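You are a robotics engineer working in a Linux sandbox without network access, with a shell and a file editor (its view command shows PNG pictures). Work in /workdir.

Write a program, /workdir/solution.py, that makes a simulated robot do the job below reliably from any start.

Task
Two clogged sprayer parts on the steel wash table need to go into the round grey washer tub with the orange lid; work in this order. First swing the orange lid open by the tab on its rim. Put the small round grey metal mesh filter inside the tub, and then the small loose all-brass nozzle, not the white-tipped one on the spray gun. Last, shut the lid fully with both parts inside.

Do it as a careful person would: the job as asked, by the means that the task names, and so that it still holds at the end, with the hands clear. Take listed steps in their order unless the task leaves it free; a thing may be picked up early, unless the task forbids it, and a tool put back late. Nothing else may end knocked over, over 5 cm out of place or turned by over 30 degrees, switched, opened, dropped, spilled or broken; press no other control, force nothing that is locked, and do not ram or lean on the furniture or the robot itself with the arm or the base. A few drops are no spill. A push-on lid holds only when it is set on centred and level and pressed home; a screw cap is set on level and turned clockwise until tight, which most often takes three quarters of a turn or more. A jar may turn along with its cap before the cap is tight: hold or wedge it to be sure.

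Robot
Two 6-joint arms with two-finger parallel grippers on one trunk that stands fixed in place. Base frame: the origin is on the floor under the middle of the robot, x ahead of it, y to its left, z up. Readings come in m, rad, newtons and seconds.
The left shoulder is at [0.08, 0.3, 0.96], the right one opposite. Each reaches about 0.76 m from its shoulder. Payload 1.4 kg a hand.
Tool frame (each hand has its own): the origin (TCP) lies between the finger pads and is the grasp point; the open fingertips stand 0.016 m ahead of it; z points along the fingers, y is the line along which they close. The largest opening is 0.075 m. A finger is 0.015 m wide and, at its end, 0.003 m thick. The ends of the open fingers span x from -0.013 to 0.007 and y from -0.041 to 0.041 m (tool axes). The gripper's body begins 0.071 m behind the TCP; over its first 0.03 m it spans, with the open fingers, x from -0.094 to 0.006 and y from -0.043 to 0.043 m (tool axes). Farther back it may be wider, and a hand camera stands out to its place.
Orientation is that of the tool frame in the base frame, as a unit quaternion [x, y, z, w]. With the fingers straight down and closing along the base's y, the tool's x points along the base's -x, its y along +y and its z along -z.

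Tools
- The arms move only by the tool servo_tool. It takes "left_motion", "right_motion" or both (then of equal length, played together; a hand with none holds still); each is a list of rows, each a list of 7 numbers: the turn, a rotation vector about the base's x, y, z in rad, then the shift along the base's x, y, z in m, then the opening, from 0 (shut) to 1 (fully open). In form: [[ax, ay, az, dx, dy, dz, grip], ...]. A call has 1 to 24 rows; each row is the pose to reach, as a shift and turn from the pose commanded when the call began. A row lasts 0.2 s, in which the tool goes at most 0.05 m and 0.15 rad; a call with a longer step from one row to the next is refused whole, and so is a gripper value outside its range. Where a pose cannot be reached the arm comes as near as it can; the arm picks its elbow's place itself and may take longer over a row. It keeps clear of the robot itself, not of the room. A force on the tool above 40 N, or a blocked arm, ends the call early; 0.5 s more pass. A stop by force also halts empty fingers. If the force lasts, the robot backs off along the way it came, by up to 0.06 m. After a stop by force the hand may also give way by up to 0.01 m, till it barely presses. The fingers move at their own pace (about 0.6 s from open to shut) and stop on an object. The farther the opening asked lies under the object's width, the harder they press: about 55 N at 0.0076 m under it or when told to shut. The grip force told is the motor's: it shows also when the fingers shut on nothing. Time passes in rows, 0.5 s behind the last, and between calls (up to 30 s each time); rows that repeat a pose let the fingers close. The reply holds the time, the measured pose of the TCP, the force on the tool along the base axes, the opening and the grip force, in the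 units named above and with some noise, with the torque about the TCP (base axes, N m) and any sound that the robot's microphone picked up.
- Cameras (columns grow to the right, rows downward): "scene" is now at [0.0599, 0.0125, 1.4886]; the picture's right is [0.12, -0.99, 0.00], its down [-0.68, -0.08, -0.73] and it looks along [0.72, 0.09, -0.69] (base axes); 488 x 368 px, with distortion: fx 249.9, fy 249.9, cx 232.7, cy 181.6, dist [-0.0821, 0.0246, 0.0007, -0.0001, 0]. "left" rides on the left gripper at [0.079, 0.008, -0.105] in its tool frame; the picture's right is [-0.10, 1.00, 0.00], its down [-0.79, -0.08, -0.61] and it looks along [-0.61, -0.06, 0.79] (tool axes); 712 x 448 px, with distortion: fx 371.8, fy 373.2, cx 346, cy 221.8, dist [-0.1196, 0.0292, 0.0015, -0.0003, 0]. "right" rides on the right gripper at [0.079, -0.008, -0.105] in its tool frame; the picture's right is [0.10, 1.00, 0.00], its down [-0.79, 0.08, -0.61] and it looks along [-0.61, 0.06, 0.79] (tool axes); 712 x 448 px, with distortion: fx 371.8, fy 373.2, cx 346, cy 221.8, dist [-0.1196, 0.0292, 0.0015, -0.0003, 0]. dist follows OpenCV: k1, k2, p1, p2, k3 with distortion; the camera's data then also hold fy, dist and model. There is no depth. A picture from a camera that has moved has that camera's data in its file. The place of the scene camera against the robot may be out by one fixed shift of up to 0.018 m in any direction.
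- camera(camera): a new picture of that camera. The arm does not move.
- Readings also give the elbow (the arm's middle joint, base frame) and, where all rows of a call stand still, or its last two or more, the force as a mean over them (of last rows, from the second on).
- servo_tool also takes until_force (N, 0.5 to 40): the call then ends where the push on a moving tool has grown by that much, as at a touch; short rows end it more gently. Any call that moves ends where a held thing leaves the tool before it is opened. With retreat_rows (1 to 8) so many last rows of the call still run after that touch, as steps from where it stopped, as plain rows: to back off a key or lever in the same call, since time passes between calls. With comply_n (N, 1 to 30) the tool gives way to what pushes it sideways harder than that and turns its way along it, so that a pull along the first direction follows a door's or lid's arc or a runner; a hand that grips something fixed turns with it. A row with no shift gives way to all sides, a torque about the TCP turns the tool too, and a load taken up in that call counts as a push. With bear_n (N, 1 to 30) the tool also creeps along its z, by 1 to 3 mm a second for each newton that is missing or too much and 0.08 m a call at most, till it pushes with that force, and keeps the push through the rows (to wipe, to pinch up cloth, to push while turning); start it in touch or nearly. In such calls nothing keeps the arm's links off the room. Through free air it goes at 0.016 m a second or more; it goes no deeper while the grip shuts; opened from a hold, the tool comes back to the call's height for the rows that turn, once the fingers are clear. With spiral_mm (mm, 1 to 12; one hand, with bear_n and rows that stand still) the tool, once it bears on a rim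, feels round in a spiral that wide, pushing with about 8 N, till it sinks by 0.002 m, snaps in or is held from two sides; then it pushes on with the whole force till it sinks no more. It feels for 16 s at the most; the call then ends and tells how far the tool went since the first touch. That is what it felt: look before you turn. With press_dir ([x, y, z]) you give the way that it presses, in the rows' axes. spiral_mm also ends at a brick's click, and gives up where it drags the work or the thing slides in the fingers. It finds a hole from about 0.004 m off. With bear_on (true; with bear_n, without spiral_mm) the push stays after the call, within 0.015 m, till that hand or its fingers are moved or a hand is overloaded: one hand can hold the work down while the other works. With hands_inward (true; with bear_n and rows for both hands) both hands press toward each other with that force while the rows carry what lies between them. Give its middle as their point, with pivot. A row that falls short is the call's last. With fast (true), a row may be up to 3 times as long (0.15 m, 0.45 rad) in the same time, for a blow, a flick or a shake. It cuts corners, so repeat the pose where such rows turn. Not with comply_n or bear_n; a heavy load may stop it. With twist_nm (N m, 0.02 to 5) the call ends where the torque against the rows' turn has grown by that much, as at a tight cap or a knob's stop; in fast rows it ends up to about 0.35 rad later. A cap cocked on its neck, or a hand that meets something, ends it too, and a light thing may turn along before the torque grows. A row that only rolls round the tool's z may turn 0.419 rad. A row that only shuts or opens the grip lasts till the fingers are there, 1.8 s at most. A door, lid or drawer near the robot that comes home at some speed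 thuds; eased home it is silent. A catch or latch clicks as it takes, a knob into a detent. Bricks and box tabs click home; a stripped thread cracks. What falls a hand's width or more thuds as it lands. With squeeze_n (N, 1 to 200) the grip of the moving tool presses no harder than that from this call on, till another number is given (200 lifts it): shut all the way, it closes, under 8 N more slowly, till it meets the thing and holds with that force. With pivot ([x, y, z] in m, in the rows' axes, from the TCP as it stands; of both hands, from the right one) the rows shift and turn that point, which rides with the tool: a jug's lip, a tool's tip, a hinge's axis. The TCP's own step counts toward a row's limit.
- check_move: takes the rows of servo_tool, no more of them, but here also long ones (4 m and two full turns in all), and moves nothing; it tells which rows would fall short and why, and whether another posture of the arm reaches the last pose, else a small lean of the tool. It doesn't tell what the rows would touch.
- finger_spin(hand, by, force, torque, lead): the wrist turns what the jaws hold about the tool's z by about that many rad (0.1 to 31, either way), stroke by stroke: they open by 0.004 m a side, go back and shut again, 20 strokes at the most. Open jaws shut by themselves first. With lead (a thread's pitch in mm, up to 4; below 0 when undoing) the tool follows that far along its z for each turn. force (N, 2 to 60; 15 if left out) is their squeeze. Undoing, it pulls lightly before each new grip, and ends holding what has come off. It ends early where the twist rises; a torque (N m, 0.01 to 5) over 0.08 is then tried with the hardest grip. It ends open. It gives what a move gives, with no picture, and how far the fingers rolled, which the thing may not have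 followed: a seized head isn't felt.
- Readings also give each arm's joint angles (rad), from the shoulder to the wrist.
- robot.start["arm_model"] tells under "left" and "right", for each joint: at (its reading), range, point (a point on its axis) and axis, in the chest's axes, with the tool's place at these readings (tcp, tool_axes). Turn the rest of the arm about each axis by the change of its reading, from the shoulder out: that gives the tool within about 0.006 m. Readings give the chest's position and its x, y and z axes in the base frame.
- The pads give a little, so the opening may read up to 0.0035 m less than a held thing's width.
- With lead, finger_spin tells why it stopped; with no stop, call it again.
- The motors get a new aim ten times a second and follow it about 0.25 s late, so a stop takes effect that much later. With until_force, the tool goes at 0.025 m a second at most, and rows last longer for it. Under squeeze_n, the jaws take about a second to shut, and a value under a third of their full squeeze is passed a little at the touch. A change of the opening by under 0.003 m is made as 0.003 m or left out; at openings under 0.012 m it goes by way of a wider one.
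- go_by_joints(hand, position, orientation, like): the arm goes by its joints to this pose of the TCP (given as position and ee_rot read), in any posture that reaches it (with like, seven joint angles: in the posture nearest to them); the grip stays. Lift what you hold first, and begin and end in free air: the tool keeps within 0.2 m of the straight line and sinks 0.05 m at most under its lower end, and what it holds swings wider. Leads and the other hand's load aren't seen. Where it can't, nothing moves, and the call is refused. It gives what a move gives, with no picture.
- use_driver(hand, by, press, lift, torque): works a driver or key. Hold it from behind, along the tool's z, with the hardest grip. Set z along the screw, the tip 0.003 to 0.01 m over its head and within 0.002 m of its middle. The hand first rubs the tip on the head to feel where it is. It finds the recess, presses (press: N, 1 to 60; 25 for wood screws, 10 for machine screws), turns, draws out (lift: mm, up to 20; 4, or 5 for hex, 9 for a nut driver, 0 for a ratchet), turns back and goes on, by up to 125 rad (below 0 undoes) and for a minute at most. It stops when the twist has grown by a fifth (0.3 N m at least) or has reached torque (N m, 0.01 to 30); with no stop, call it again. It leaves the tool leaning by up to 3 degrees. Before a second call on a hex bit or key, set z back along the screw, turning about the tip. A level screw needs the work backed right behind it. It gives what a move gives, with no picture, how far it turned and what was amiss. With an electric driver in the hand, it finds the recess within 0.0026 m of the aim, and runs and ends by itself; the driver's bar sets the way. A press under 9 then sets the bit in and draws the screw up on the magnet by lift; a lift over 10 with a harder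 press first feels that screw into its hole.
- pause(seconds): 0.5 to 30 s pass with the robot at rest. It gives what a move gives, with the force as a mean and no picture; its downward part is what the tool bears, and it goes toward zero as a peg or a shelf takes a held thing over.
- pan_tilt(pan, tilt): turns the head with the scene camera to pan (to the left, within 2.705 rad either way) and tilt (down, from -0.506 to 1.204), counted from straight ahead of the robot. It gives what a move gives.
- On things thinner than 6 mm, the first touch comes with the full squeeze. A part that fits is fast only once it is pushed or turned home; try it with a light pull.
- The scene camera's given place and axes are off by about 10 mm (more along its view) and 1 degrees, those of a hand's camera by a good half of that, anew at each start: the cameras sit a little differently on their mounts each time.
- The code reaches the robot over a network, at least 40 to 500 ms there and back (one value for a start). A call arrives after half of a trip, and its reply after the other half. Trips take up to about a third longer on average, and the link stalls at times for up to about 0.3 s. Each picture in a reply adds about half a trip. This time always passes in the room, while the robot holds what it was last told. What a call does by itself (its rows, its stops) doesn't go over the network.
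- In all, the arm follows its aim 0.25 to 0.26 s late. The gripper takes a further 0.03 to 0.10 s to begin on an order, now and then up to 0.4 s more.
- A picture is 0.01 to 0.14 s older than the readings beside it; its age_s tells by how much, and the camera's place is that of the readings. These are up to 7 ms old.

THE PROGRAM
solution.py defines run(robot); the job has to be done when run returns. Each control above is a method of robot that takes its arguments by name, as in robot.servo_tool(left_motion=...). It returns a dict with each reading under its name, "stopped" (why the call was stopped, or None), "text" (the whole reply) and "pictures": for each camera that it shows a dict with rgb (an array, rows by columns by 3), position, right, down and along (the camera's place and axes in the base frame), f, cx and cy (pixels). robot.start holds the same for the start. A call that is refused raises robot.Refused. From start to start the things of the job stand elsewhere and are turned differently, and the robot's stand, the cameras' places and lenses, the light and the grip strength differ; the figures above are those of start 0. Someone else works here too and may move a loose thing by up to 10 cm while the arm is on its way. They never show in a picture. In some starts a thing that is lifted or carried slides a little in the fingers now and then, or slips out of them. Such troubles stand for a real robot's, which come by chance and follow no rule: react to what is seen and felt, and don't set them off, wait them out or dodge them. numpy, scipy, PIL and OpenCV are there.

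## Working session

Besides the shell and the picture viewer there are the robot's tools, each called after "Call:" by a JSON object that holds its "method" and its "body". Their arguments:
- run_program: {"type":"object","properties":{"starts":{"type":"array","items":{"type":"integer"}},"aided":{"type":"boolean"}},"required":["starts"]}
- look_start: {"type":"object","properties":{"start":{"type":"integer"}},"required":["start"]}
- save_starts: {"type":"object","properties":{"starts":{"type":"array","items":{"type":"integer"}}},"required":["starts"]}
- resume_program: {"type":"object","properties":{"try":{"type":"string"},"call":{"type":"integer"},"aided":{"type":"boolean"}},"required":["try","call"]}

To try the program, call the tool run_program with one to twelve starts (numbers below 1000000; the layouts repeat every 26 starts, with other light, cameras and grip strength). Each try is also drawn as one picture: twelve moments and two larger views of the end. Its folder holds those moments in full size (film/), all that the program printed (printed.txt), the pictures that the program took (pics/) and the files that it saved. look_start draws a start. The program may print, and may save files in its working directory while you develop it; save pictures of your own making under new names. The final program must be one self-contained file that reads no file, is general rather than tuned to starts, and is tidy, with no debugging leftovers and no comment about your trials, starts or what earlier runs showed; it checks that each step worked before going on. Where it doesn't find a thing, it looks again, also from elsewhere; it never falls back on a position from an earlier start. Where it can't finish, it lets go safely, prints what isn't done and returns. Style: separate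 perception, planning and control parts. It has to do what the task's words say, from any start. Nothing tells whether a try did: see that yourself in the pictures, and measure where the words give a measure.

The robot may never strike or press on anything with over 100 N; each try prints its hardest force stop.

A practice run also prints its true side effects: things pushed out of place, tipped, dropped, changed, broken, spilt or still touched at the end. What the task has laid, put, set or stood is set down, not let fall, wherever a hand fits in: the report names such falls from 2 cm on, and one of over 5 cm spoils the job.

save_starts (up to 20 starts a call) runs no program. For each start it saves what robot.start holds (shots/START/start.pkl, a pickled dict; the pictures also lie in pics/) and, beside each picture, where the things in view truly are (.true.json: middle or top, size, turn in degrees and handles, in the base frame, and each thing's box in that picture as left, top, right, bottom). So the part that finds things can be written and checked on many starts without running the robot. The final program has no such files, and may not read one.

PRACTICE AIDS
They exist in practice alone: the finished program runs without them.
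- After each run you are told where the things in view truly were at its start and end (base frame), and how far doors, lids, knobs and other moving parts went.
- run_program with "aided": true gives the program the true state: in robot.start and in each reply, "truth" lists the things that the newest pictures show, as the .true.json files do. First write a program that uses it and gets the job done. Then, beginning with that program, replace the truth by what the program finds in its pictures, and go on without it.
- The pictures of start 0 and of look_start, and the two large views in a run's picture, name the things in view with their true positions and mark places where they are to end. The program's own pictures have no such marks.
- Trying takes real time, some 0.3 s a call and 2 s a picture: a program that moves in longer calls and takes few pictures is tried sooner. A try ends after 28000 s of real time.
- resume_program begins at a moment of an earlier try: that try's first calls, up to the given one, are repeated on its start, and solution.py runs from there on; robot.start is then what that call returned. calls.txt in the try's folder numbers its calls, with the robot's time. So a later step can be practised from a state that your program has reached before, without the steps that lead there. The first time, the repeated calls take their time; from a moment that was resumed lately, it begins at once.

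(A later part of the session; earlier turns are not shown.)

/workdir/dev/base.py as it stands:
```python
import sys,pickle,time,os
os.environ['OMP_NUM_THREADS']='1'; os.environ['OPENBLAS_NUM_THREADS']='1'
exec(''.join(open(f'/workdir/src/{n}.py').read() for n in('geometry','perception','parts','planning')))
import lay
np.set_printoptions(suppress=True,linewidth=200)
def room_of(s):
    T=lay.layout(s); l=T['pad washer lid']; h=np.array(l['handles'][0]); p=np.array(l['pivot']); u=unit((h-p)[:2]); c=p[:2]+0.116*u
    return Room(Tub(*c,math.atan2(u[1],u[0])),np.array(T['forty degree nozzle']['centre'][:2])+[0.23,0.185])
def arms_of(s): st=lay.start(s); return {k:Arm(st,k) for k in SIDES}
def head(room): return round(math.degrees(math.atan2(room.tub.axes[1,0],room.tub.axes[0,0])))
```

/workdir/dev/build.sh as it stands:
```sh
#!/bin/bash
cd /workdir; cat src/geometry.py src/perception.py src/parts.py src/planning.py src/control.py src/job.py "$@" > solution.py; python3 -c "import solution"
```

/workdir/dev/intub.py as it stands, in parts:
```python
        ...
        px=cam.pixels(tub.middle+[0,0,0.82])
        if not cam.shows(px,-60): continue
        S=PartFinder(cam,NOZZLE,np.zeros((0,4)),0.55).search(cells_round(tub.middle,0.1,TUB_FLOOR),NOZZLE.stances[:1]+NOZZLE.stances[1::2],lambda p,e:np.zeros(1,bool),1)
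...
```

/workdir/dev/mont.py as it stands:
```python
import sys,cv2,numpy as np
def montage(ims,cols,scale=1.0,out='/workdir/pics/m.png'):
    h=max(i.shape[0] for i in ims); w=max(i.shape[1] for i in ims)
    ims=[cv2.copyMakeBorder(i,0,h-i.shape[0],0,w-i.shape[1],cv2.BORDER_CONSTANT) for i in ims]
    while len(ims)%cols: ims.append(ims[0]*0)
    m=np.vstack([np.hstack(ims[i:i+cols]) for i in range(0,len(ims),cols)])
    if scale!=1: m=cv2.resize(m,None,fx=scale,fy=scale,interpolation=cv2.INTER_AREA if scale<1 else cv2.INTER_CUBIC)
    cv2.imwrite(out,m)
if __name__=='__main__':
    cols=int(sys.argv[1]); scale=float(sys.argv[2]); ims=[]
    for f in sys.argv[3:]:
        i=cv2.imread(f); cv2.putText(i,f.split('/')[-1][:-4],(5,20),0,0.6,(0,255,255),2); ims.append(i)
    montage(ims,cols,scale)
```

View /workdir/pics/m.png

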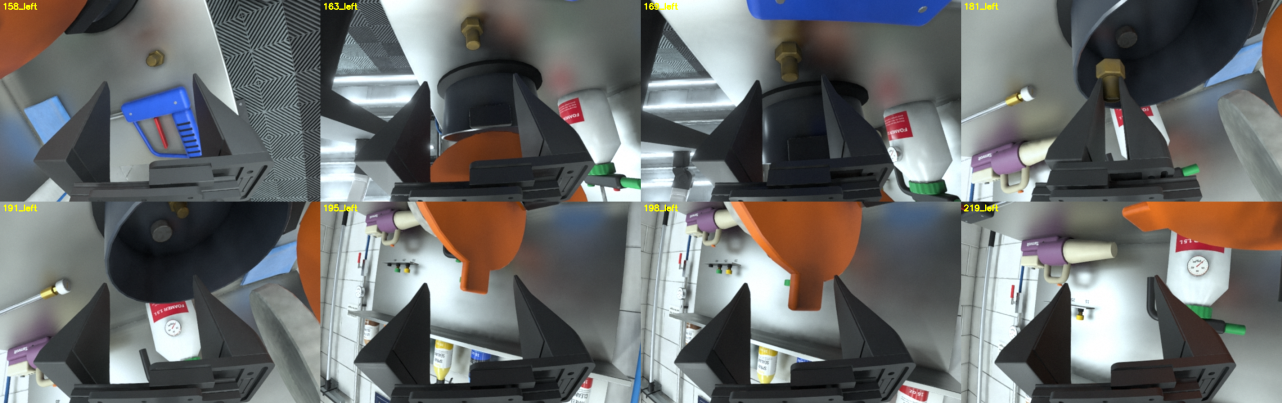

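Call:
{"method": "run_program", "body": {"starts": [60,61,62,63,64,65,66,67,68,71,76,77]}}

```text
start 60: the program ran to its end; ended at 567 s after 295 calls; force stops 0; side effects: none; picture: runs/026_start60/film.png
truly, at the start (base frame, m): pad washer lid middle [0.498, 0.161, 0.917], turned to -0.0 degrees (shut 0.0, open 95.0); foam cannon mesh filter middle [0.48, -0.088, 0.808], turned 75.0 degrees; pad washer middle [0.491, 0.161, 0.855], turned 89.0 degrees; clogged brass nozzle middle [0.523, 0.336, 0.817], turned 96.0 degrees; wash sponge middle [0.45, -0.33, 0.817]; pad washer crank middle [0.494, 0.198, 0.945], turned to -0.0 degrees (shut 0.0, open 360.0); spray gun trigger middle [0.534, -0.468, 0.816], turned to -0.0 degrees (shut 0.0, open 18.0); air blow gun middle [0.55, 0.452, 0.812], turned 61.0 degrees; spray gun middle [0.527, -0.345, 0.816], turned 86.0 degrees; forty degree nozzle middle [0.59, -0.135, 0.816], turned 90.0 degrees; jug cap middle [0.536, -0.025, 0.579], turned 102.0 degrees
truly, at the end (base frame, m): pad washer lid middle [0.492, 0.154, 0.917], turned to 0.0 degrees (shut 0.0, open 95.0); pad washer middle [0.484, 0.154, 0.855], turned 87.0 degrees; pad washer crank middle [0.487, 0.191, 0.945], turned to 1.4 degrees (shut 0.0, open 360.0); wash sponge middle [0.45, -0.33, 0.817]; air blow gun middle [0.55, 0.452, 0.812], turned 61.0 degrees; air blow gun trigger middle [0.512, 0.445, 0.812], turned to -0.0 degrees (shut 0.0, open 18.0); spray gun trigger middle [0.534, -0.468, 0.816], turned to -0.0 degrees (shut 0.0, open 18.0); spray gun middle [0.527, -0.345, 0.816], turned 86.0 degrees; forty degree nozzle middle [0.59, -0.135, 0.816], turned 90.0 degrees
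truly, parts that move: pad washer lid turns from 0 (shut) to 95 (open) degrees: -0 at the start, -0 to 93.4 on the way, 0 at the end; pad washer crank turns from 0 (shut) to 360 (open) degrees: -0 at the start, -0.5 to 1.6 on the way, 1.4 at the end; spray gun trigger turns from 0 (shut) to 18 (open) degrees: -0 at the start, -0 to -0 on the way, -0 at the end; air blow gun trigger turns from 0 (shut) to 18 (open) degrees: -0 at the start, -0 to -0 on the way, -0 at the end; foamer vent button slides from 0 (shut) to 3 (open) mm: -0 at the start, -0 to -0 on the way, -0 at the end; foamer pump slides from 0 (shut) to 55 (open) mm: -0 at the start, -0 to -0 on the way, -0 at the end; foamer thumb trigger slides from 0 (shut) to 3 (open) mm: -0 at the start, -0 to -0 on the way, -0 at the end; sprung scrubbing wheel slides from 0 (shut) to 24 (open) mm: -0 at the start, -0 to 16.9 on the way, 16.9 at the end
Done: both parts are in the tub and the lid is shut.

start 61: the program ran to its end; ended at 260 s after 160 calls; force stops 0; side effects: none; picture: runs/026_start61/film.png
truly, at the start (base frame, m): pad washer lid middle [0.609, -0.008, 0.917], turned to -0.0 degrees (shut 0.0, open 95.0); foam cannon mesh filter middle [0.45, -0.243, 0.808], turned -71.0 degrees; pad washer middle [0.607, -0.001, 0.855], turned 12.0 degrees; clogged brass nozzle middle [0.597, 0.264, 0.817], turned -92.0 degrees; wash sponge middle [0.5, -0.38, 0.817]; air blow gun middle [0.6, 0.402, 0.812], turned 61.0 degrees; air blow gun trigger middle [0.562, 0.395, 0.812], turned to -0.0 degrees (shut 0.0, open 18.0); forty degree nozzle middle [0.64, -0.185, 0.816], turned 90.0 degrees; spray gun trigger middle [0.584, -0.518, 0.816], turned to -0.0 degrees (shut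 0.0, open 18.0); spray gun middle [0.577, -0.395, 0.816], turned 86.0 degrees; pad washer crank middle [0.644, 0.005, 0.945], turned to -0.0 degrees (shut 0.0, open 360.0)
truly, at the end (base frame, m): pad washer lid middle [0.609, -0.008, 0.917], turned to 0.0 degrees (shut 0.0, open 95.0); pad washer middle [0.607, 0.0, 0.855], turned 12.0 degrees; wash sponge middle [0.5, -0.38, 0.817]; air blow gun middle [0.6, 0.402, 0.812], turned 61.0 degrees; air blow gun trigger middle [0.562, 0.395, 0.812], turned to -0.0 degrees (shut 0.0, open 18.0); spray gun trigger middle [0.584, -0.518, 0.816], turned to -0.0 degrees (shut 0.0, open 18.0); spray gun middle [0.577, -0.395, 0.816], turned 86.0 degrees; forty degree nozzle middle [0.64, -0.185, 0.816], turned 90.0 degrees
truly, parts that move: pad washer lid turns from 0 (shut) to 95 (open) degrees: -0 at the start, -0 to 90.1 on the way, 0 at the end; air blow gun trigger turns from 0 (shut) to 18 (open) degrees: -0 at the start, -0 to -0 on the way, -0 at the end; spray gun trigger turns from 0 (shut) to 18 (open) degrees: -0 at the start, -0 to -0 on the way, -0 at the end; pad washer crank turns from 0 (shut) to 360 (open) degrees: -0 at the start, -0 to 0.9 on the way, 0.6 at the end; foamer pump slides from 0 (shut) to 55 (open) mm: -0 at the start, -0 to -0 on the way, -0 at the end; foamer vent button slides from 0 (shut) to 3 (open) mm: -0 at the start, -0 to -0 on the way, -0 at the end; foamer thumb trigger slides from 0 (shut) to 3 (open) mm: -0 at the start, -0 to -0 on the way, -0 at the end; blower trigger slides from 0 (shut) to 3 (open) mm: -0 at the start, -0 to -0 on the way, -0 at the end
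Done: both parts are in the tub and the lid is shut.

start 62: the program ran to its end; ended at 289 s after 156 calls; force stops 0; side effects: none; picture: runs/026_start62/film.png
truly, at the start (base frame, m): pad washer lid middle [0.586, 0.046, 0.917], turned to -0.0 degrees (shut 0.0, open 95.0); foam cannon mesh filter middle [0.4, -0.279, 0.808], turned 107.0 degrees; pad washer middle [0.585, 0.039, 0.855], turned 170.0 degrees; clogged brass nozzle middle [0.491, 0.218, 0.817], turned 68.0 degrees; wash sponge middle [0.45, -0.38, 0.817]; air blow gun middle [0.55, 0.402, 0.812], turned 61.0 degrees; air blow gun trigger middle [0.512, 0.395, 0.812], turned to -0.0 degrees (shut 0.0, open 18.0); forty degree nozzle middle [0.59, -0.185, 0.816], turned 90.0 degrees; spray gun trigger middle [0.534, -0.518, 0.816], turned to -0.0 degrees (shut 0.0, open 18.0); spray gun middle [0.527, -0.395, 0.816], turned 86.0 degrees; pad washer crank middle [0.549, 0.047, 0.945], turned to -0.0 degrees (shut 0.0, open 360.0); microfiber towel middle [0.825, 0.34, 0.803], its own corners [[0.911, 0.253, 0.801], [0.912, 0.26, 0.803], [0.907, 0.259, 0.804], [0.903, 0.257, 0.806]], 27% lying open
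truly, at the end (base frame, m): pad washer lid middle [0.586, 0.046, 0.917], turned to 0.0 degrees (shut 0.0, open 95.0); foam cannon mesh filter middle [0.6, 0.072, 0.82], turned 106.0 degrees; pad washer middle [0.585, 0.039, 0.855], turned 170.0 degrees; clogged brass nozzle middle [0.569, 0.028, 0.829], turned 54.0 degrees; wash sponge middle [0.45, -0.38, 0.817]; air blow gun middle [0.55, 0.402, 0.812], turned 61.0 degrees; air blow gun trigger middle [0.512, 0.395, 0.812], turned to -0.0 degrees (shut 0.0, open 18.0); spray gun trigger middle [0.534, -0.518, 0.816], turned to -0.0 degrees (shut 0.0, open 18.0); spray gun middle [0.527, -0.395, 0.816], turned 86.0 degrees; forty degree nozzle middle [0.59, -0.185, 0.816], turned 90.0 degrees; pad washer crank middle [0.549, 0.047, 0.945], turned to 1.0 degrees (shut 0.0, open 360.0); blower trigger middle [0.85, -0.445, 0.971], slid to -0.0 (shut 0.0, open 0.003)
truly, parts that move: pad washer lid turns from 0 (shut) to 95 (open) degrees: -0 at the start, -0 to 90.9 on the way, 0 at the end; air blow gun trigger turns from 0 (shut) to 18 (open) degrees: -0 at the start, -0 to -0 on the way, -0 at the end; spray gun trigger turns from 0 (shut) to 18 (open) degrees: -0 at the start, -0 to -0 on the way, -0 at the end; pad washer crank turns from 0 (shut) to 360 (open) degrees: -0 at the start, -0 to 1.1 on the way, 1 at the end; blower trigger slides from 0 (shut) to 3 (open) mm: -0 at the start, -0 to -0 on the way, -0 at the end; foamer vent button slides from 0 (shut) to 3 (open) mm: -0 at the start, -0 to -0 on the way, -0 at the end; foamer pump slides from 0 (shut) to 55 (open) mm: -0 at the start, -0 to -0 on the way, -0 at the end; foamer thumb trigger slides from 0 (shut) to 3 (open) mm: -0 at the start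, -0 to -0 on the way, -0 at the end
Done: both parts are in the tub and the lid is shut.

start 63: the program ran to its end; ended at 262 s after 171 calls; force stops 0; side effects: none; picture: runs/026_start63/film.png
truly, at the start (base frame, m): pad washer lid middle [0.58, -0.028, 0.917], turned to -0.0 degrees (shut 0.0, open 95.0); foam cannon mesh filter middle [0.412, -0.171, 0.808], turned 99.0 degrees; pad washer middle [0.579, -0.035, 0.855], turned 170.0 degrees; clogged brass nozzle middle [0.472, 0.149, 0.817], turned -131.0 degrees; air blow gun middle [0.55, 0.352, 0.812], turned 61.0 degrees; air blow gun trigger middle [0.512, 0.345, 0.812], turned to -0.0 degrees (shut 0.0, open 18.0); wash sponge middle [0.45, -0.43, 0.817]; forty degree nozzle middle [0.59, -0.235, 0.816], turned 90.0 degrees; spray gun trigger middle [0.534, -0.568, 0.816], turned to -0.0 degrees (shut 0.0, open 18.0); pad washer crank middle [0.543, -0.027, 0.945], turned to -0.0 degrees (shut 0.0, open 360.0); spray gun middle [0.527, -0.445, 0.816], turned 86.0 degrees; microfiber towel middle [0.825, 0.29, 0.803], its own corners [[0.911, 0.203, 0.801], [0.912, 0.21, 0.803], [0.907, 0.209, 0.804], [0.903, 0.207, 0.806]], 27% lying open
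truly, at the end (base frame, m): pad washer lid middle [0.579, -0.028, 0.917], turned to 0.0 degrees (shut 0.0, open 95.0); foam cannon mesh filter middle [0.562, -0.052, 0.82], turned 102.0 degrees; pad washer middle [0.578, -0.035, 0.855], turned 170.0 degrees; clogged brass nozzle middle [0.596, -0.006, 0.829], turned -177.0 degrees; wash sponge middle [0.45, -0.43, 0.817]; air blow gun middle [0.55, 0.352, 0.812], turned 61.0 degrees; air blow gun trigger middle [0.512, 0.345, 0.812], turned to -0.0 degrees (shut 0.0, open 18.0); spray gun trigger middle [0.534, -0.568, 0.816], turned to -0.0 degrees (shut 0.0, open 18.0); spray gun middle [0.527, -0.445, 0.816], turned 86.0 degrees; forty degree nozzle middle [0.59, -0.235, 0.816], turned 90.0 degrees; pad washer crank middle [0.542, -0.027, 0.945], turned to 0.0 degrees (shut 0.0, open 360.0)
truly, parts that move: pad washer lid turns from 0 (shut) to 95 (open) degrees: -0 at the start, -0 to 91.2 on the way, 0 at the end; air blow gun trigger turns from 0 (shut) to 18 (open) degrees: -0 at the start, -0 to -0 on the way, -0 at the end; spray gun trigger turns from 0 (shut) to 18 (open) degrees: -0 at the start, -0 to -0 on the way, -0 at the end; pad washer crank turns from 0 (shut) to 360 (open) degrees: -0 at the start, -0.5 to 0.4 on the way, 0 at the end; foamer vent button slides from 0 (shut) to 3 (open) mm: -0 at the start, -0 to -0 on the way, -0 at the end; foamer pump slides from 0 (shut) to 55 (open) mm: -0 at the start, -0 to -0 on the way, -0 at the end; foamer thumb trigger slides from 0 (shut) to 3 (open) mm: -0 at the start, -0 to -0 on the way, -0 at the end; sprung scrubbing wheel slides from 0 (shut) to 24 (open) mm: -0 at the start, -0 to 16.9 on the way, 16.9 at the end
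Done: both parts are in the tub and the lid is shut.

start 64: the program ran to its end; ended at 459 s after 253 calls; force stops 1, the hardest at 40 N; side effects: none; picture: runs/026_start64/film.png
truly, at the start (base frame, m): pad washer lid middle [0.549, -0.021, 0.917], turned to -0.0 degrees (shut 0.0, open 95.0); foam cannon mesh filter middle [0.446, -0.228, 0.808], turned 79.0 degrees; pad washer middle [0.542, -0.021, 0.855], turned 90.0 degrees; wash sponge middle [0.5, -0.38, 0.817]; air blow gun middle [0.6, 0.402, 0.812], turned 61.0 degrees; air blow gun trigger middle [0.562, 0.395, 0.812], turned to -0.0 degrees (shut 0.0, open 18.0); forty degree nozzle middle [0.64, -0.185, 0.816], turned 90.0 degrees; spray gun trigger middle [0.584, -0.518, 0.816], turned to -0.0 degrees (shut 0.0, open 18.0); spray gun middle [0.577, -0.395, 0.816], turned 86.0 degrees; pad washer crank middle [0.544, 0.016, 0.945], turned to -0.0 degrees (shut 0.0, open 360.0)
truly, at the end (base frame, m): pad washer lid middle [0.542, -0.02, 0.917], turned to 0.0 degrees (shut 0.0, open 95.0); foam cannon mesh filter middle [0.577, -0.009, 0.82], turned -6.0 degrees; pad washer middle [0.535, -0.02, 0.855], turned 90.0 degrees; clogged brass nozzle middle [0.518, -0.008, 0.829], turned -31.0 degrees; wash sponge middle [0.5, -0.38, 0.817]; air blow gun middle [0.6, 0.402, 0.812], turned 61.0 degrees; air blow gun trigger middle [0.562, 0.395, 0.812], turned to -0.0 degrees (shut 0.0, open 18.0); spray gun trigger middle [0.584, -0.518, 0.816], turned to -0.0 degrees (shut 0.0, open 18.0); spray gun middle [0.577, -0.395, 0.816], turned 86.0 degrees; pad washer crank middle [0.529, 0.016, 0.945], turned to 12.2 degrees (shut 0.0, open 360.0); forty degree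 nozzle middle [0.64, -0.185, 0.816], turned 90.0 degrees
truly, parts that move: pad washer lid turns from 0 (shut) to 95 (open) degrees: -0 at the start, -0 to 91.4 on the way, 0 at the end; air blow gun trigger turns from 0 (shut) to 18 (open) degrees: -0 at the start, -0 to -0 on the way, -0 at the end; spray gun trigger turns from 0 (shut) to 18 (open) degrees: -0 at the start, -0 to -0 on the way, -0 at the end; pad washer crank turns from 0 (shut) to 360 (open) degrees: -0 at the start, -0.4 to 12.7 on the way, 12.2 at the end; foamer pump slides from 0 (shut) to 55 (open) mm: -0 at the start, -0 to -0 on the way, -0 at the end; foamer vent button slides from 0 (shut) to 3 (open) mm: -0 at the start, -0 to -0 on the way, -0 at the end; foamer thumb trigger slides from 0 (shut) to 3 (open) mm: -0 at the start, -0 to -0 on the way, -0 at the end; sprung scrubbing wheel slides from 0 (shut) to 24 (open) mm: -0 at the start, -0 to 16.9 on the way, 16.9 at the end
Done: both parts are in the tub and the lid is shut.

start 65: the program ran to its end; ended at 251 s after 158 calls; force stops 0; side effects: none; picture: runs/026_start65/film.png
truly, at the start (base frame, m): pad washer lid middle [0.549, -0.012, 0.917], turned to -0.0 degrees (shut 0.0, open 95.0); foam cannon mesh filter middle [0.37, -0.126, 0.808], turned 42.0 degrees; pad washer middle [0.549, -0.005, 0.855], turned 0.0 degrees; clogged brass nozzle middle [0.342, 0.228, 0.817], turned 179.0 degrees; air blow gun middle [0.5, 0.352, 0.812], turned 61.0 degrees; air blow gun trigger middle [0.462, 0.345, 0.812], turned to -0.0 degrees (shut 0.0, open 18.0); wash sponge middle [0.4, -0.43, 0.817]; forty degree nozzle middle [0.54, -0.235, 0.816], turned 90.0 degrees; spray gun trigger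 middle [0.484, -0.568, 0.816], turned to -0.0 degrees (shut 0.0, open 18.0); spray gun middle [0.477, -0.445, 0.816], turned 86.0 degrees; pad washer crank middle [0.586, -0.007, 0.945], turned to -0.0 degrees (shut 0.0, open 360.0); microfiber towel middle [0.775, 0.29, 0.803], its own corners [[0.861, 0.203, 0.801], [0.862, 0.21, 0.803], [0.857, 0.209, 0.804], [0.853, 0.207, 0.806]], 27% lying open; pump foamer middle [0.762, -0.05, 0.907], turned -90.0 degrees
truly, at the end (base frame, m): pad washer lid middle [0.549, -0.012, 0.917], turned to 0.0 degrees (shut 0.0, open 95.0); pad washer middle [0.549, -0.004, 0.855], turned 0.0 degrees; wash sponge middle [0.4, -0.43, 0.817]; air blow gun trigger middle [0.462, 0.345, 0.812], turned to -0.0 degrees (shut 0.0, open 18.0); air blow gun middle [0.5, 0.352, 0.812], turned 61.0 degrees; spray gun trigger middle [0.484, -0.568, 0.816], turned to -0.0 degrees (shut 0.0, open 18.0); spray gun middle [0.477, -0.445, 0.816], turned 86.0 degrees; forty degree nozzle middle [0.54, -0.235, 0.816], turned 90.0 degrees; blower trigger middle [0.8, -0.495, 0.971], slid to -0.0 (shut 0.0, open 0.003); fifteen degree nozzle middle [0.855, -0.43, 1.075], turned 90.0 degrees; twenty-five degree nozzle middle [0.855, -0.5, 1.075], turned 90.0 degrees
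truly, parts that move: pad washer lid turns from 0 (shut) to 95 (open) degrees: -0 at the start, -0 to 90.5 on the way, 0 at the end; air blow gun trigger turns from 0 (shut) to 18 (open) degrees: -0 at the start, -0 to -0 on the way, -0 at the end; spray gun trigger turns from 0 (shut) to 18 (open) degrees: -0 at the start, -0 to -0 on the way, -0 at the end; pad washer crank turns from 0 (shut) to 360 (open) degrees: -0 at the start, -0.3 to 0.6 on the way, 0.2 at the end; blower trigger slides from 0 (shut) to 3 (open) mm: -0 at the start, -0 to -0 on the way, -0 at the end; foamer pump slides from 0 (shut) to 55 (open) mm: -0 at the start, -0 to -0 on the way, -0 at the end; foamer thumb trigger slides from 0 (shut) to 3 (open) mm: -0 at the start, -0 to -0 on the way, -0 at the end; foamer vent button slides from 0 (shut) to 3 (open) mm: -0 at the start, -0 to -0 on the way, -0 at the end
Done: both parts are in the tub and the lid is shut.

start 66: the program ran to its end; ended at 333 s after 193 calls; force stops 0; side effects: none; picture: runs/026_start66/film.png
truly, at the start (base frame, m): pad washer lid middle [0.592, 0.01, 0.917], turned to -0.0 degrees (shut 0.0, open 95.0); foam cannon mesh filter middle [0.454, -0.164, 0.808], turned 86.0 degrees; pad washer middle [0.592, 0.003, 0.855], turned -176.0 degrees; clogged brass nozzle middle [0.469, 0.164, 0.817], turned 75.0 degrees; wash sponge middle [0.5, -0.38, 0.817]; air blow gun middle [0.6, 0.402, 0.812], turned 61.0 degrees; air blow gun trigger middle [0.562, 0.395, 0.812], turned to -0.0 degrees (shut 0.0, open 18.0); forty degree nozzle middle [0.64, -0.185, 0.816], turned 90.0 degrees; spray gun trigger middle [0.584, -0.518, 0.816], turned to -0.0 degrees (shut 0.0, open 18.0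); spray gun middle [0.577, -0.395, 0.816], turned 86.0 degrees; pad washer crank middle [0.555, 0.002, 0.945], turned to -0.0 degrees (shut 0.0, open 360.0)
truly, at the end (base frame, m): pad washer lid middle [0.591, 0.01, 0.917], turned to 0.0 degrees (shut 0.0, open 95.0); foam cannon mesh filter middle [0.589, 0.027, 0.82], turned 97.0 degrees; pad washer middle [0.592, 0.002, 0.855], turned -175.0 degrees; clogged brass nozzle middle [0.585, -0.033, 0.829], turned 84.0 degrees; wash sponge middle [0.5, -0.38, 0.817]; air blow gun middle [0.6, 0.402, 0.812], turned 61.0 degrees; air blow gun trigger middle [0.562, 0.395, 0.812], turned to -0.0 degrees (shut 0.0, open 18.0); spray gun trigger middle [0.584, -0.518, 0.816], turned to -0.0 degrees (shut 0.0, open 18.0); spray gun middle [0.577, -0.395, 0.816], turned 86.0 degrees; forty degree nozzle middle [0.64, -0.185, 0.816], turned 90.0 degrees; pad washer crank middle [0.555, 0.001, 0.945], turned to 1.3 degrees (shut 0.0, open 360.0)
truly, parts that move: pad washer lid turns from 0 (shut) to 95 (open) degrees: -0 at the start, -0 to 91.5 on the way, 0 at the end; air blow gun trigger turns from 0 (shut) to 18 (open) degrees: -0 at the start, -0 to -0 on the way, -0 at the end; spray gun trigger turns from 0 (shut) to 18 (open) degrees: -0 at the start, -0 to -0 on the way, -0 at the end; pad washer crank turns from 0 (shut) to 360 (open) degrees: -0 at the start, -0 to 1.6 on the way, 1.3 at the end; foamer vent button slides from 0 (shut) to 3 (open) mm: -0 at the start, -0 to -0 on the way, -0 at the end; foamer pump slides from 0 (shut) to 55 (open) mm: -0 at the start, -0 to -0 on the way, -0 at the end; foamer thumb trigger slides from 0 (shut) to 3 (open) mm: -0 at the start, -0 to -0 on the way, -0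 at the end; sprung scrubbing wheel slides from 0 (shut) to 24 (open) mm: -0 at the start, -0 to 16.9 on the way, 16.9 at the end
Done: both parts are in the tub and the lid is shut.

start 67: the program ran to its end; ended at 300 s after 160 calls; force stops 0; side effects: none; picture: runs/026_start67/film.png
truly, at the start (base frame, m): pad washer lid middle [0.552, -0.047, 0.917], turned to -0.0 degrees (shut 0.0, open 95.0); foam cannon mesh filter middle [0.411, -0.28, 0.808], turned 63.0 degrees; pad washer middle [0.559, -0.046, 0.855], turned -82.0 degrees; clogged brass nozzle middle [0.419, 0.171, 0.817], turned 90.0 degrees; air blow gun middle [0.55, 0.352, 0.812], turned 61.0 degrees; air blow gun trigger middle [0.512, 0.345, 0.812], turned to -0.0 degrees (shut 0.0, open 18.0); wash sponge middle [0.45, -0.43, 0.817]; forty degree nozzle middle [0.59, -0.235, 0.816], turned 90.0 degrees; pad washer crank middle [0.562, -0.082, 0.945], turned to -0.0 degrees (shut 0.0, open 360.0); spray gun trigger middle [0.534, -0.568, 0.816], turned to -0.0 degrees (shut 0.0, open 18.0); spray gun middle [0.527, -0.445, 0.816], turned 86.0 degrees; microfiber towel middle [0.825, 0.29, 0.803], its own corners [[0.911, 0.203, 0.801], [0.912, 0.21, 0.803], [0.907, 0.209, 0.804], [0.903, 0.207, 0.806]], 27% lying open
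truly, at the end (base frame, m): pad washer lid middle [0.552, -0.047, 0.917], turned to 0.0 degrees (shut 0.0, open 95.0); pad washer middle [0.56, -0.046, 0.855], turned -82.0 degrees; wash sponge middle [0.45, -0.43, 0.817]; air blow gun middle [0.55, 0.352, 0.812], turned 61.0 degrees; air blow gun trigger middle [0.512, 0.345, 0.812], turned to -0.0 degrees (shut 0.0, open 18.0); spray gun trigger middle [0.534, -0.568, 0.816], turned to -0.0 degrees (shut 0.0, open 18.0); spray gun middle [0.527, -0.445, 0.816], turned 86.0 degrees; forty degree nozzle middle [0.59, -0.235, 0.816], turned 90.0 degrees; pad washer crank middle [0.562, -0.082, 0.945], turned to 0.2 degrees (shut 0.0, open 360.0)
truly, parts that move: pad washer lid turns from 0 (shut) to 95 (open) degrees: -0 at the start, -0 to 88 on the way, 0 at the end; air blow gun trigger turns from 0 (shut) to 18 (open) degrees: -0 at the start, -0 to -0 on the way, -0 at the end; pad washer crank turns from 0 (shut) to 360 (open) degrees: -0 at the start, -0.3 to 0.3 on the way, 0.2 at the end; spray gun trigger turns from 0 (shut) to 18 (open) degrees: -0 at the start, -0 to -0 on the way, -0 at the end; foamer vent button slides from 0 (shut) to 3 (open) mm: -0 at the start, -0 to -0 on the way, -0 at the end; foamer pump slides from 0 (shut) to 55 (open) mm: -0 at the start, -0 to -0 on the way, -0 at the end; foamer thumb trigger slides from 0 (shut) to 3 (open) mm: -0 at the start, -0 to -0 on the way, -0 at the end; sprung scrubbing wheel slides from 0 (shut) to 24 (open) mm: -0 at the start, -0 to 16.8 on the way, 16.8 at the end
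Done: both parts are in the tub and the lid is shut.

start 68: the program ran to its end; ended at 321 s after 190 calls; force stops 0; side effects: none; picture: runs/026_start68/film.png
truly, at the start (base frame, m): pad washer lid middle [0.48, 0.013, 0.917], turned to -0.0 degrees (shut 0.0, open 95.0); foam cannon mesh filter middle [0.419, -0.173, 0.808], turned 89.0 degrees; pad washer middle [0.482, 0.02, 0.855], turned -16.0 degrees; clogged brass nozzle middle [0.462, 0.212, 0.817], turned 40.0 degrees; air blow gun middle [0.5, 0.352, 0.812], turned 61.0 degrees; air blow gun trigger middle [0.462, 0.345, 0.812], turned to -0.0 degrees (shut 0.0, open 18.0); wash sponge middle [0.4, -0.43, 0.817]; forty degree nozzle middle [0.54, -0.235, 0.816], turned 90.0 degrees; spray gun trigger middle [0.484, -0.568, 0.816], turned to -0.0 degrees (shut 0.0, open 18.0); spray gun middle [0.477, -0.445, 0.816], turned 86.0 degrees; pad washer crank middle [0.516, 0.008, 0.945], turned to -0.0 degrees (shut 0.0, open 360.0); microfiber towel middle [0.775, 0.29, 0.803], its own corners [[0.861, 0.203, 0.801], [0.862, 0.21, 0.803], [0.857, 0.209, 0.804], [0.853, 0.207, 0.806]], 27% lying open; pump foamer middle [0.762, -0.05, 0.907], turned -90.0 degrees
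truly, at the end (base frame, m): pad washer lid middle [0.48, 0.013, 0.917], turned to 0.0 degrees (shut 0.0, open 95.0); pad washer middle [0.482, 0.02, 0.855], turned -15.0 degrees; air blow gun trigger middle [0.462, 0.345, 0.812], turned to -0.0 degrees (shut 0.0, open 18.0); air blow gun middle [0.5, 0.352, 0.812], turned 61.0 degrees; wash sponge middle [0.4, -0.43, 0.817]; spray gun trigger middle [0.484, -0.568, 0.816], turned to -0.0 degrees (shut 0.0, open 18.0); spray gun middle [0.477, -0.445, 0.816], turned 86.0 degrees; forty degree nozzle middle [0.54, -0.235, 0.816], turned 90.0 degrees; blower trigger middle [0.8, -0.495, 0.971], slid to -0.0 (shut 0.0, open 0.003); pad washer crank middle [0.517, 0.009, 0.945], turned to 0.9 degrees (shut 0.0, open 360.0); fifteen degree nozzle middle [0.855, -0.43, 1.075], turned 90.0 degrees; twenty-five degree nozzle middle [0.855, -0.5, 1.075], turned 90.0 degrees
truly, parts that move: pad washer lid turns from 0 (shut) to 95 (open) degrees: -0 at the start, -0 to 89.1 on the way, 0 at the end; air blow gun trigger turns from 0 (shut) to 18 (open) degrees: -0 at the start, -0 to -0 on the way, -0 at the end; spray gun trigger turns from 0 (shut) to 18 (open) degrees: -0 at the start, -0 to -0 on the way, -0 at the end; pad washer crank turns from 0 (shut) to 360 (open) degrees: -0 at the start, -0 to 1.4 on the way, 0.9 at the end; blower trigger slides from 0 (shut) to 3 (open) mm: -0 at the start, -0 to -0 on the way, -0 at the end; foamer pump slides from 0 (shut) to 55 (open) mm: -0 at the start, -0 to -0 on the way, -0 at the end; foamer thumb trigger slides from 0 (shut) to 3 (open) mm: -0 at the start, -0 to -0 on the way, -0 at the end; foamer vent button slides from 0 (shut) to 3 (open) mm: -0 at the start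, -0 to -0 on the way, -0 at the end
Done: both parts are in the tub and the lid is shut.

start 71: the program ran to its end; ended at 648 s after 333 calls; force stops 0; side effects: none; picture: runs/026_start71/film.png
truly, at the start (base frame, m): pad washer lid middle [0.586, 0.038, 0.917], turned to -0.0 degrees (shut 0.0, open 95.0); pad washer middle [0.579, 0.038, 0.855], turned 89.0 degrees; wash sponge middle [0.5, -0.38, 0.817]; air blow gun middle [0.6, 0.402, 0.812], turned 61.0 degrees; forty degree nozzle middle [0.64, -0.185, 0.816], turned 90.0 degrees; spray gun trigger middle [0.584, -0.518, 0.816], turned to -0.0 degrees (shut 0.0, open 18.0); pad washer crank middle [0.582, 0.075, 0.945], turned to -0.0 degrees (shut 0.0, open 360.0); spray gun middle [0.577, -0.395, 0.816], turned 86.0 degrees
truly, at the end (base frame, m): pad washer lid middle [0.588, 0.028, 0.917], turned to -0.0 degrees (shut 0.0, open 95.0); pad washer middle [0.581, 0.029, 0.855], turned 88.0 degrees; air blow gun middle [0.6, 0.402, 0.812], turned 61.0 degrees; air blow gun trigger middle [0.562, 0.395, 0.812], turned to -0.0 degrees (shut 0.0, open 18.0); wash sponge middle [0.5, -0.38, 0.817]; spray gun trigger middle [0.584, -0.518, 0.816], turned to -0.0 degrees (shut 0.0, open 18.0); spray gun middle [0.577, -0.395, 0.816], turned 86.0 degrees; pad washer crank middle [0.584, 0.065, 0.945], turned to 0.4 degrees (shut 0.0, open 360.0); forty degree nozzle middle [0.64, -0.185, 0.816], turned 90.0 degrees
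truly, parts that move: pad washer lid turns from 0 (shut) to 95 (open) degrees: -0 at the start, -0 to 91.3 on the way, -0 at the end; spray gun trigger turns from 0 (shut) to 18 (open) degrees: -0 at the start, -0 to -0 on the way, -0 at the end; pad washer crank turns from 0 (shut) to 360 (open) degrees: -0 at the start, -1.3 to 0.7 on the way, 0.4 at the end; air blow gun trigger turns from 0 (shut) to 18 (open) degrees: -0 at the start, -0 to -0 on the way, -0 at the end; foamer vent button slides from 0 (shut) to 3 (open) mm: -0 at the start, -0 to -0 on the way, -0 at the end; foamer pump slides from 0 (shut) to 55 (open) mm: -0 at the start, -0 to -0 on the way, -0 at the end; foamer thumb trigger slides from 0 (shut) to 3 (open) mm: -0 at the start, -0 to -0 on the way, -0 at the end; sprung scrubbing wheel slides from 0 (shut) to 24 (open) mm: -0 at the start, -0 to 5.5 on the way, 5.5 at the end
Done: both parts are in the tub and the lid is shut.

start 76: the program ran to its end; ended at 286 s after 169 calls; force stops 0; side effects: none; picture: runs/026_start76/film.png
truly, at the start (base frame, m): pad washer lid middle [0.55, 0.099, 0.917], turned to -0.0 degrees (shut 0.0, open 95.0); foam cannon mesh filter middle [0.389, -0.177, 0.808], turned 32.0 degrees; pad washer middle [0.549, 0.092, 0.855], turned 169.0 degrees; clogged brass nozzle middle [0.56, 0.305, 0.817], turned -177.0 degrees; wash sponge middle [0.45, -0.33, 0.817]; air blow gun middle [0.55, 0.452, 0.812], turned 61.0 degrees; air blow gun trigger middle [0.512, 0.445, 0.812], turned to -0.0 degrees (shut 0.0, open 18.0); spray gun trigger middle [0.534, -0.468, 0.816], turned to -0.0 degrees (shut 0.0, open 18.0); pad washer crank middle [0.513, 0.101, 0.945], turned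 to -0.0 degrees (shut 0.0, open 360.0); spray gun middle [0.527, -0.345, 0.816], turned 86.0 degrees; forty degree nozzle middle [0.59, -0.135, 0.816], turned 90.0 degrees
truly, at the end (base frame, m): pad washer lid middle [0.548, 0.099, 0.917], turned to 0.0 degrees (shut 0.0, open 95.0); pad washer middle [0.547, 0.092, 0.855], turned 170.0 degrees; air blow gun middle [0.55, 0.452, 0.812], turned 61.0 degrees; wash sponge middle [0.45, -0.33, 0.817]; air blow gun trigger middle [0.512, 0.445, 0.812], turned to -0.0 degrees (shut 0.0, open 18.0); spray gun trigger middle [0.534, -0.468, 0.816], turned to -0.0 degrees (shut 0.0, open 18.0); spray gun middle [0.527, -0.345, 0.816], turned 86.0 degrees; pad washer crank middle [0.511, 0.1, 0.945], turned to 0.5 degrees (shut 0.0, open 360.0); forty degree nozzle middle [0.59, -0.135, 0.816], turned 90.0 degrees; blower trigger middle [0.85, -0.395, 0.971], slid to -0.0 (shut 0.0, open 0.003)
truly, parts that move: pad washer lid turns from 0 (shut) to 95 (open) degrees: -0 at the start, -0 to 91.8 on the way, 0 at the end; air blow gun trigger turns from 0 (shut) to 18 (open) degrees: -0 at the start, -0 to -0 on the way, -0 at the end; spray gun trigger turns from 0 (shut) to 18 (open) degrees: -0 at the start, -0 to -0 on the way, -0 at the end; pad washer crank turns from 0 (shut) to 360 (open) degrees: -0 at the start, -0.3 to 1 on the way, 0.5 at the end; blower trigger slides from 0 (shut) to 3 (open) mm: -0 at the start, -0 to -0 on the way, -0 at the end; foamer vent button slides from 0 (shut) to 3 (open) mm: -0 at the start, -0 to -0 on the way, -0 at the end; foamer pump slides from 0 (shut) to 55 (open) mm: -0 at the start, -0 to -0 on the way, -0 at the end; foamer thumb trigger slides from 0 (shut) to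 3 (open) mm: -0 at the start, -0 to -0 on the way, -0 at the end
Done: both parts are in the tub and the lid is shut.

start 77: the program ran to its end; ended at 383 s after 195 calls; force stops 1, the hardest at 40 N; side effects: none; picture: runs/026_start77/film.png
truly, at the start (base frame, m): pad washer lid middle [0.535, -0.026, 0.917], turned to -0.0 degrees (shut 0.0, open 95.0); pad washer middle [0.542, -0.026, 0.855], turned -94.0 degrees; clogged brass nozzle middle [0.367, 0.152, 0.817], turned 139.0 degrees; air blow gun middle [0.5, 0.302, 0.812], turned 61.0 degrees; air blow gun trigger middle [0.462, 0.295, 0.812], turned to -0.0 degrees (shut 0.0, open 18.0); forty degree nozzle middle [0.54, -0.285, 0.816], turned 90.0 degrees; wash sponge middle [0.4, -0.48, 0.817]; pad washer crank middle [0.537, -0.063, 0.945], turned to -0.0 degrees (shut 0.0, open 360.0); spray gun trigger middle [0.484, -0.618, 0.816], turned to -0.0 degrees (shut 0.0, open 18.0); spray gun middle [0.477, -0.495, 0.816], turned 86.0 degrees; microfiber towel middle [0.775, 0.24, 0.803], its own corners [[0.861, 0.153, 0.801], [0.862, 0.16, 0.803], [0.857, 0.159, 0.804], [0.853, 0.157, 0.806]], 27% lying open; pump foamer middle [0.762, -0.1, 0.907], turned -90.0 degrees; foamer head middle [0.77, -0.104, 0.992], turned -90.0 degrees
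truly, at the end (base frame, m): pad washer lid middle [0.535, -0.026, 0.917], turned to 0.0 degrees (shut 0.0, open 95.0); foam cannon mesh filter middle [0.522, -0.023, 0.82], turned 160.0 degrees; pad washer middle [0.543, -0.026, 0.855], turned -94.0 degrees; clogged brass nozzle middle [0.522, -0.081, 0.829], turned 131.0 degrees; wash sponge middle [0.4, -0.48, 0.817]; air blow gun trigger middle [0.462, 0.295, 0.812], turned to -0.0 degrees (shut 0.0, open 18.0); air blow gun middle [0.5, 0.302, 0.812], turned 61.0 degrees; forty degree nozzle middle [0.54, -0.285, 0.816], turned 90.0 degrees; spray gun trigger middle [0.484, -0.618, 0.816], turned to -0.0 degrees (shut 0.0, open 18.0); spray gun middle [0.477, -0.495, 0.816], turned 86.0 degrees; pad washer crank middle [0.537, -0.062, 0.945], turned to -0.6 degrees (shut 0.0, open 360.0); blower trigger middle [0.8, -0.545, 0.971], slid to -0.0 (shut 0.0, open 0.003); foamer thumb trigger middle [0.77, -0.14, 1.053], slid to -0.0 (shut 0.0, open 0.003); fifteen degree nozzle middle [0.855, -0.48, 1.075], turned 90.0 degrees; foamer head middle [0.77, -0.104, 0.992], turned -90.0 degrees
truly, parts that move: pad washer lid turns from 0 (shut) to 95 (open) degrees: -0 at the start, -0 to 88 on the way, 0 at the end; air blow gun trigger turns from 0 (shut) to 18 (open) degrees: -0 at the start, -0 to -0 on the way, -0 at the end; pad washer crank turns from 0 (shut) to 360 (open) degrees: -0 at the start, -0.6 to 0.3 on the way, -0.6 at the end; spray gun trigger turns from 0 (shut) to 18 (open) degrees: -0 at the start, -0 to -0 on the way, -0 at the end; blower trigger slides from 0 (shut) to 3 (open) mm: -0 at the start, -0 to -0 on the way, -0 at the end; foamer thumb trigger slides from 0 (shut) to 3 (open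) mm: -0 at the start, -0 to -0 on the way, -0 at the end; foamer vent button slides from 0 (shut) to 3 (open) mm: -0 at the start, -0 to -0 on the way, -0 at the end; foamer pump slides from 0 (shut) to 55 (open) mm: -0 at the start, -0 to -0 on the way, -0 at the end
Done: both parts are in the tub and the lid is shut.
```

```bash
cd /workdir && sed -i 's/        if not cam.shows(px,-60): continue/        if not cam.shows(px,-60) or orange_mask(P["rgb"]).mean()>0.17: continue/' dev/intub.py && python3 dev/intub.py 026
```

```text
none /workdir/runs/026_start65
none /workdir/runs/026_start71
```

View /workdir/pics/m.png

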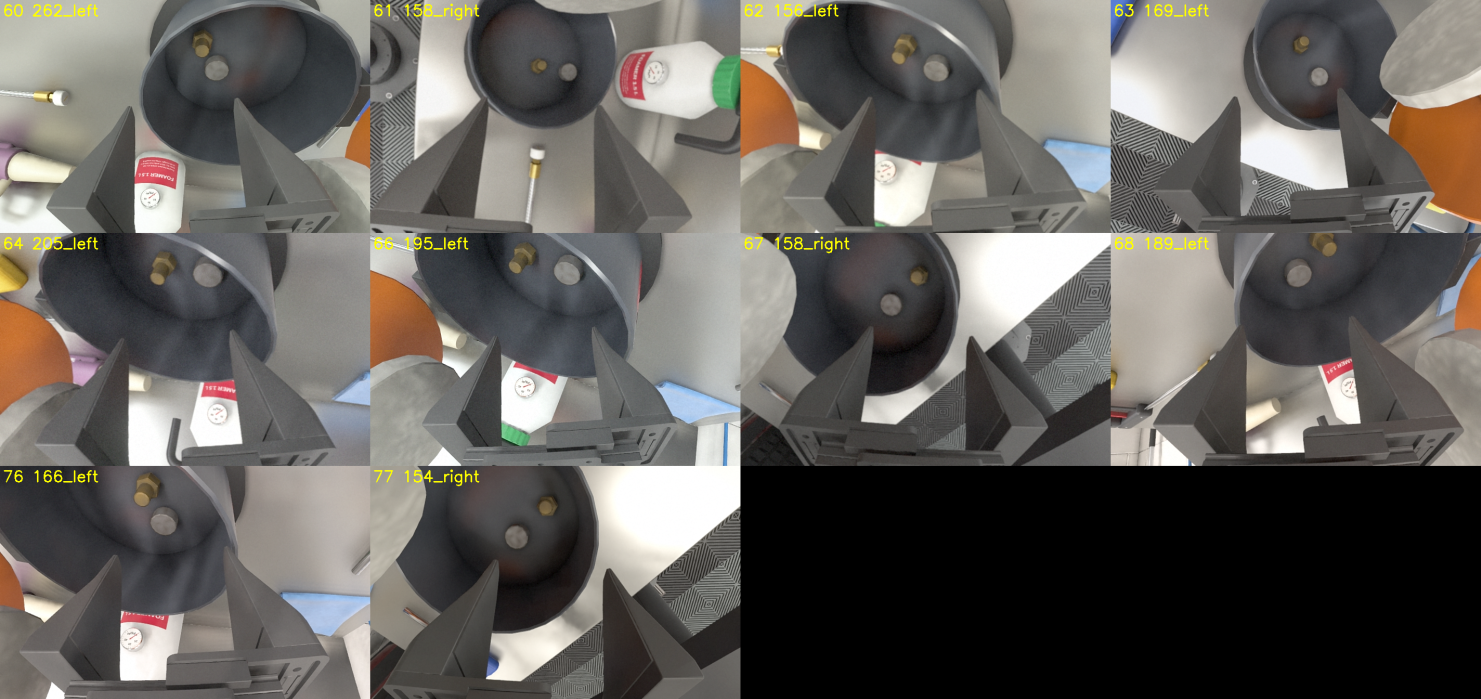

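```bash
cd /workdir && python3 dev/mont.py 7 0.3 $(ls runs/026_start65/pics/*_left.png runs/026_start65/pics/*_right.png | sort | tail -7) $(ls runs/026_start71/pics/*_left.png runs/026_start71/pics/*_right.png | sort | tail -42 | head -35)
```

```text
(no output)
```

View /workdir/pics/m.png

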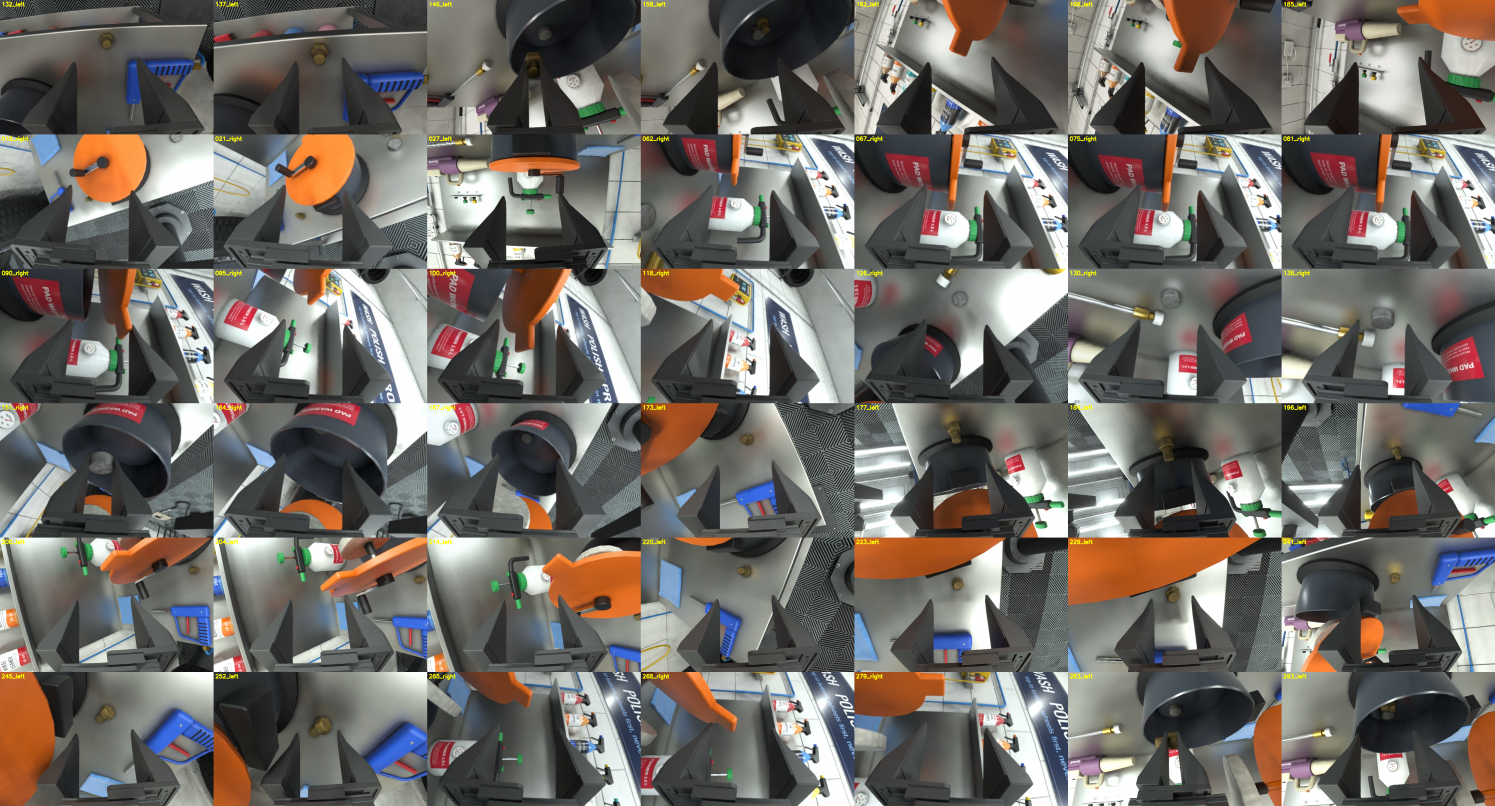

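```bash
cd /workdir && python3 dev/mont.py 2 0.8 runs/026_start65/pics/158_left.png runs/026_start71/pics/293_left.png && dev/build.sh dev/wrap.py
```

```text
(no output)
```

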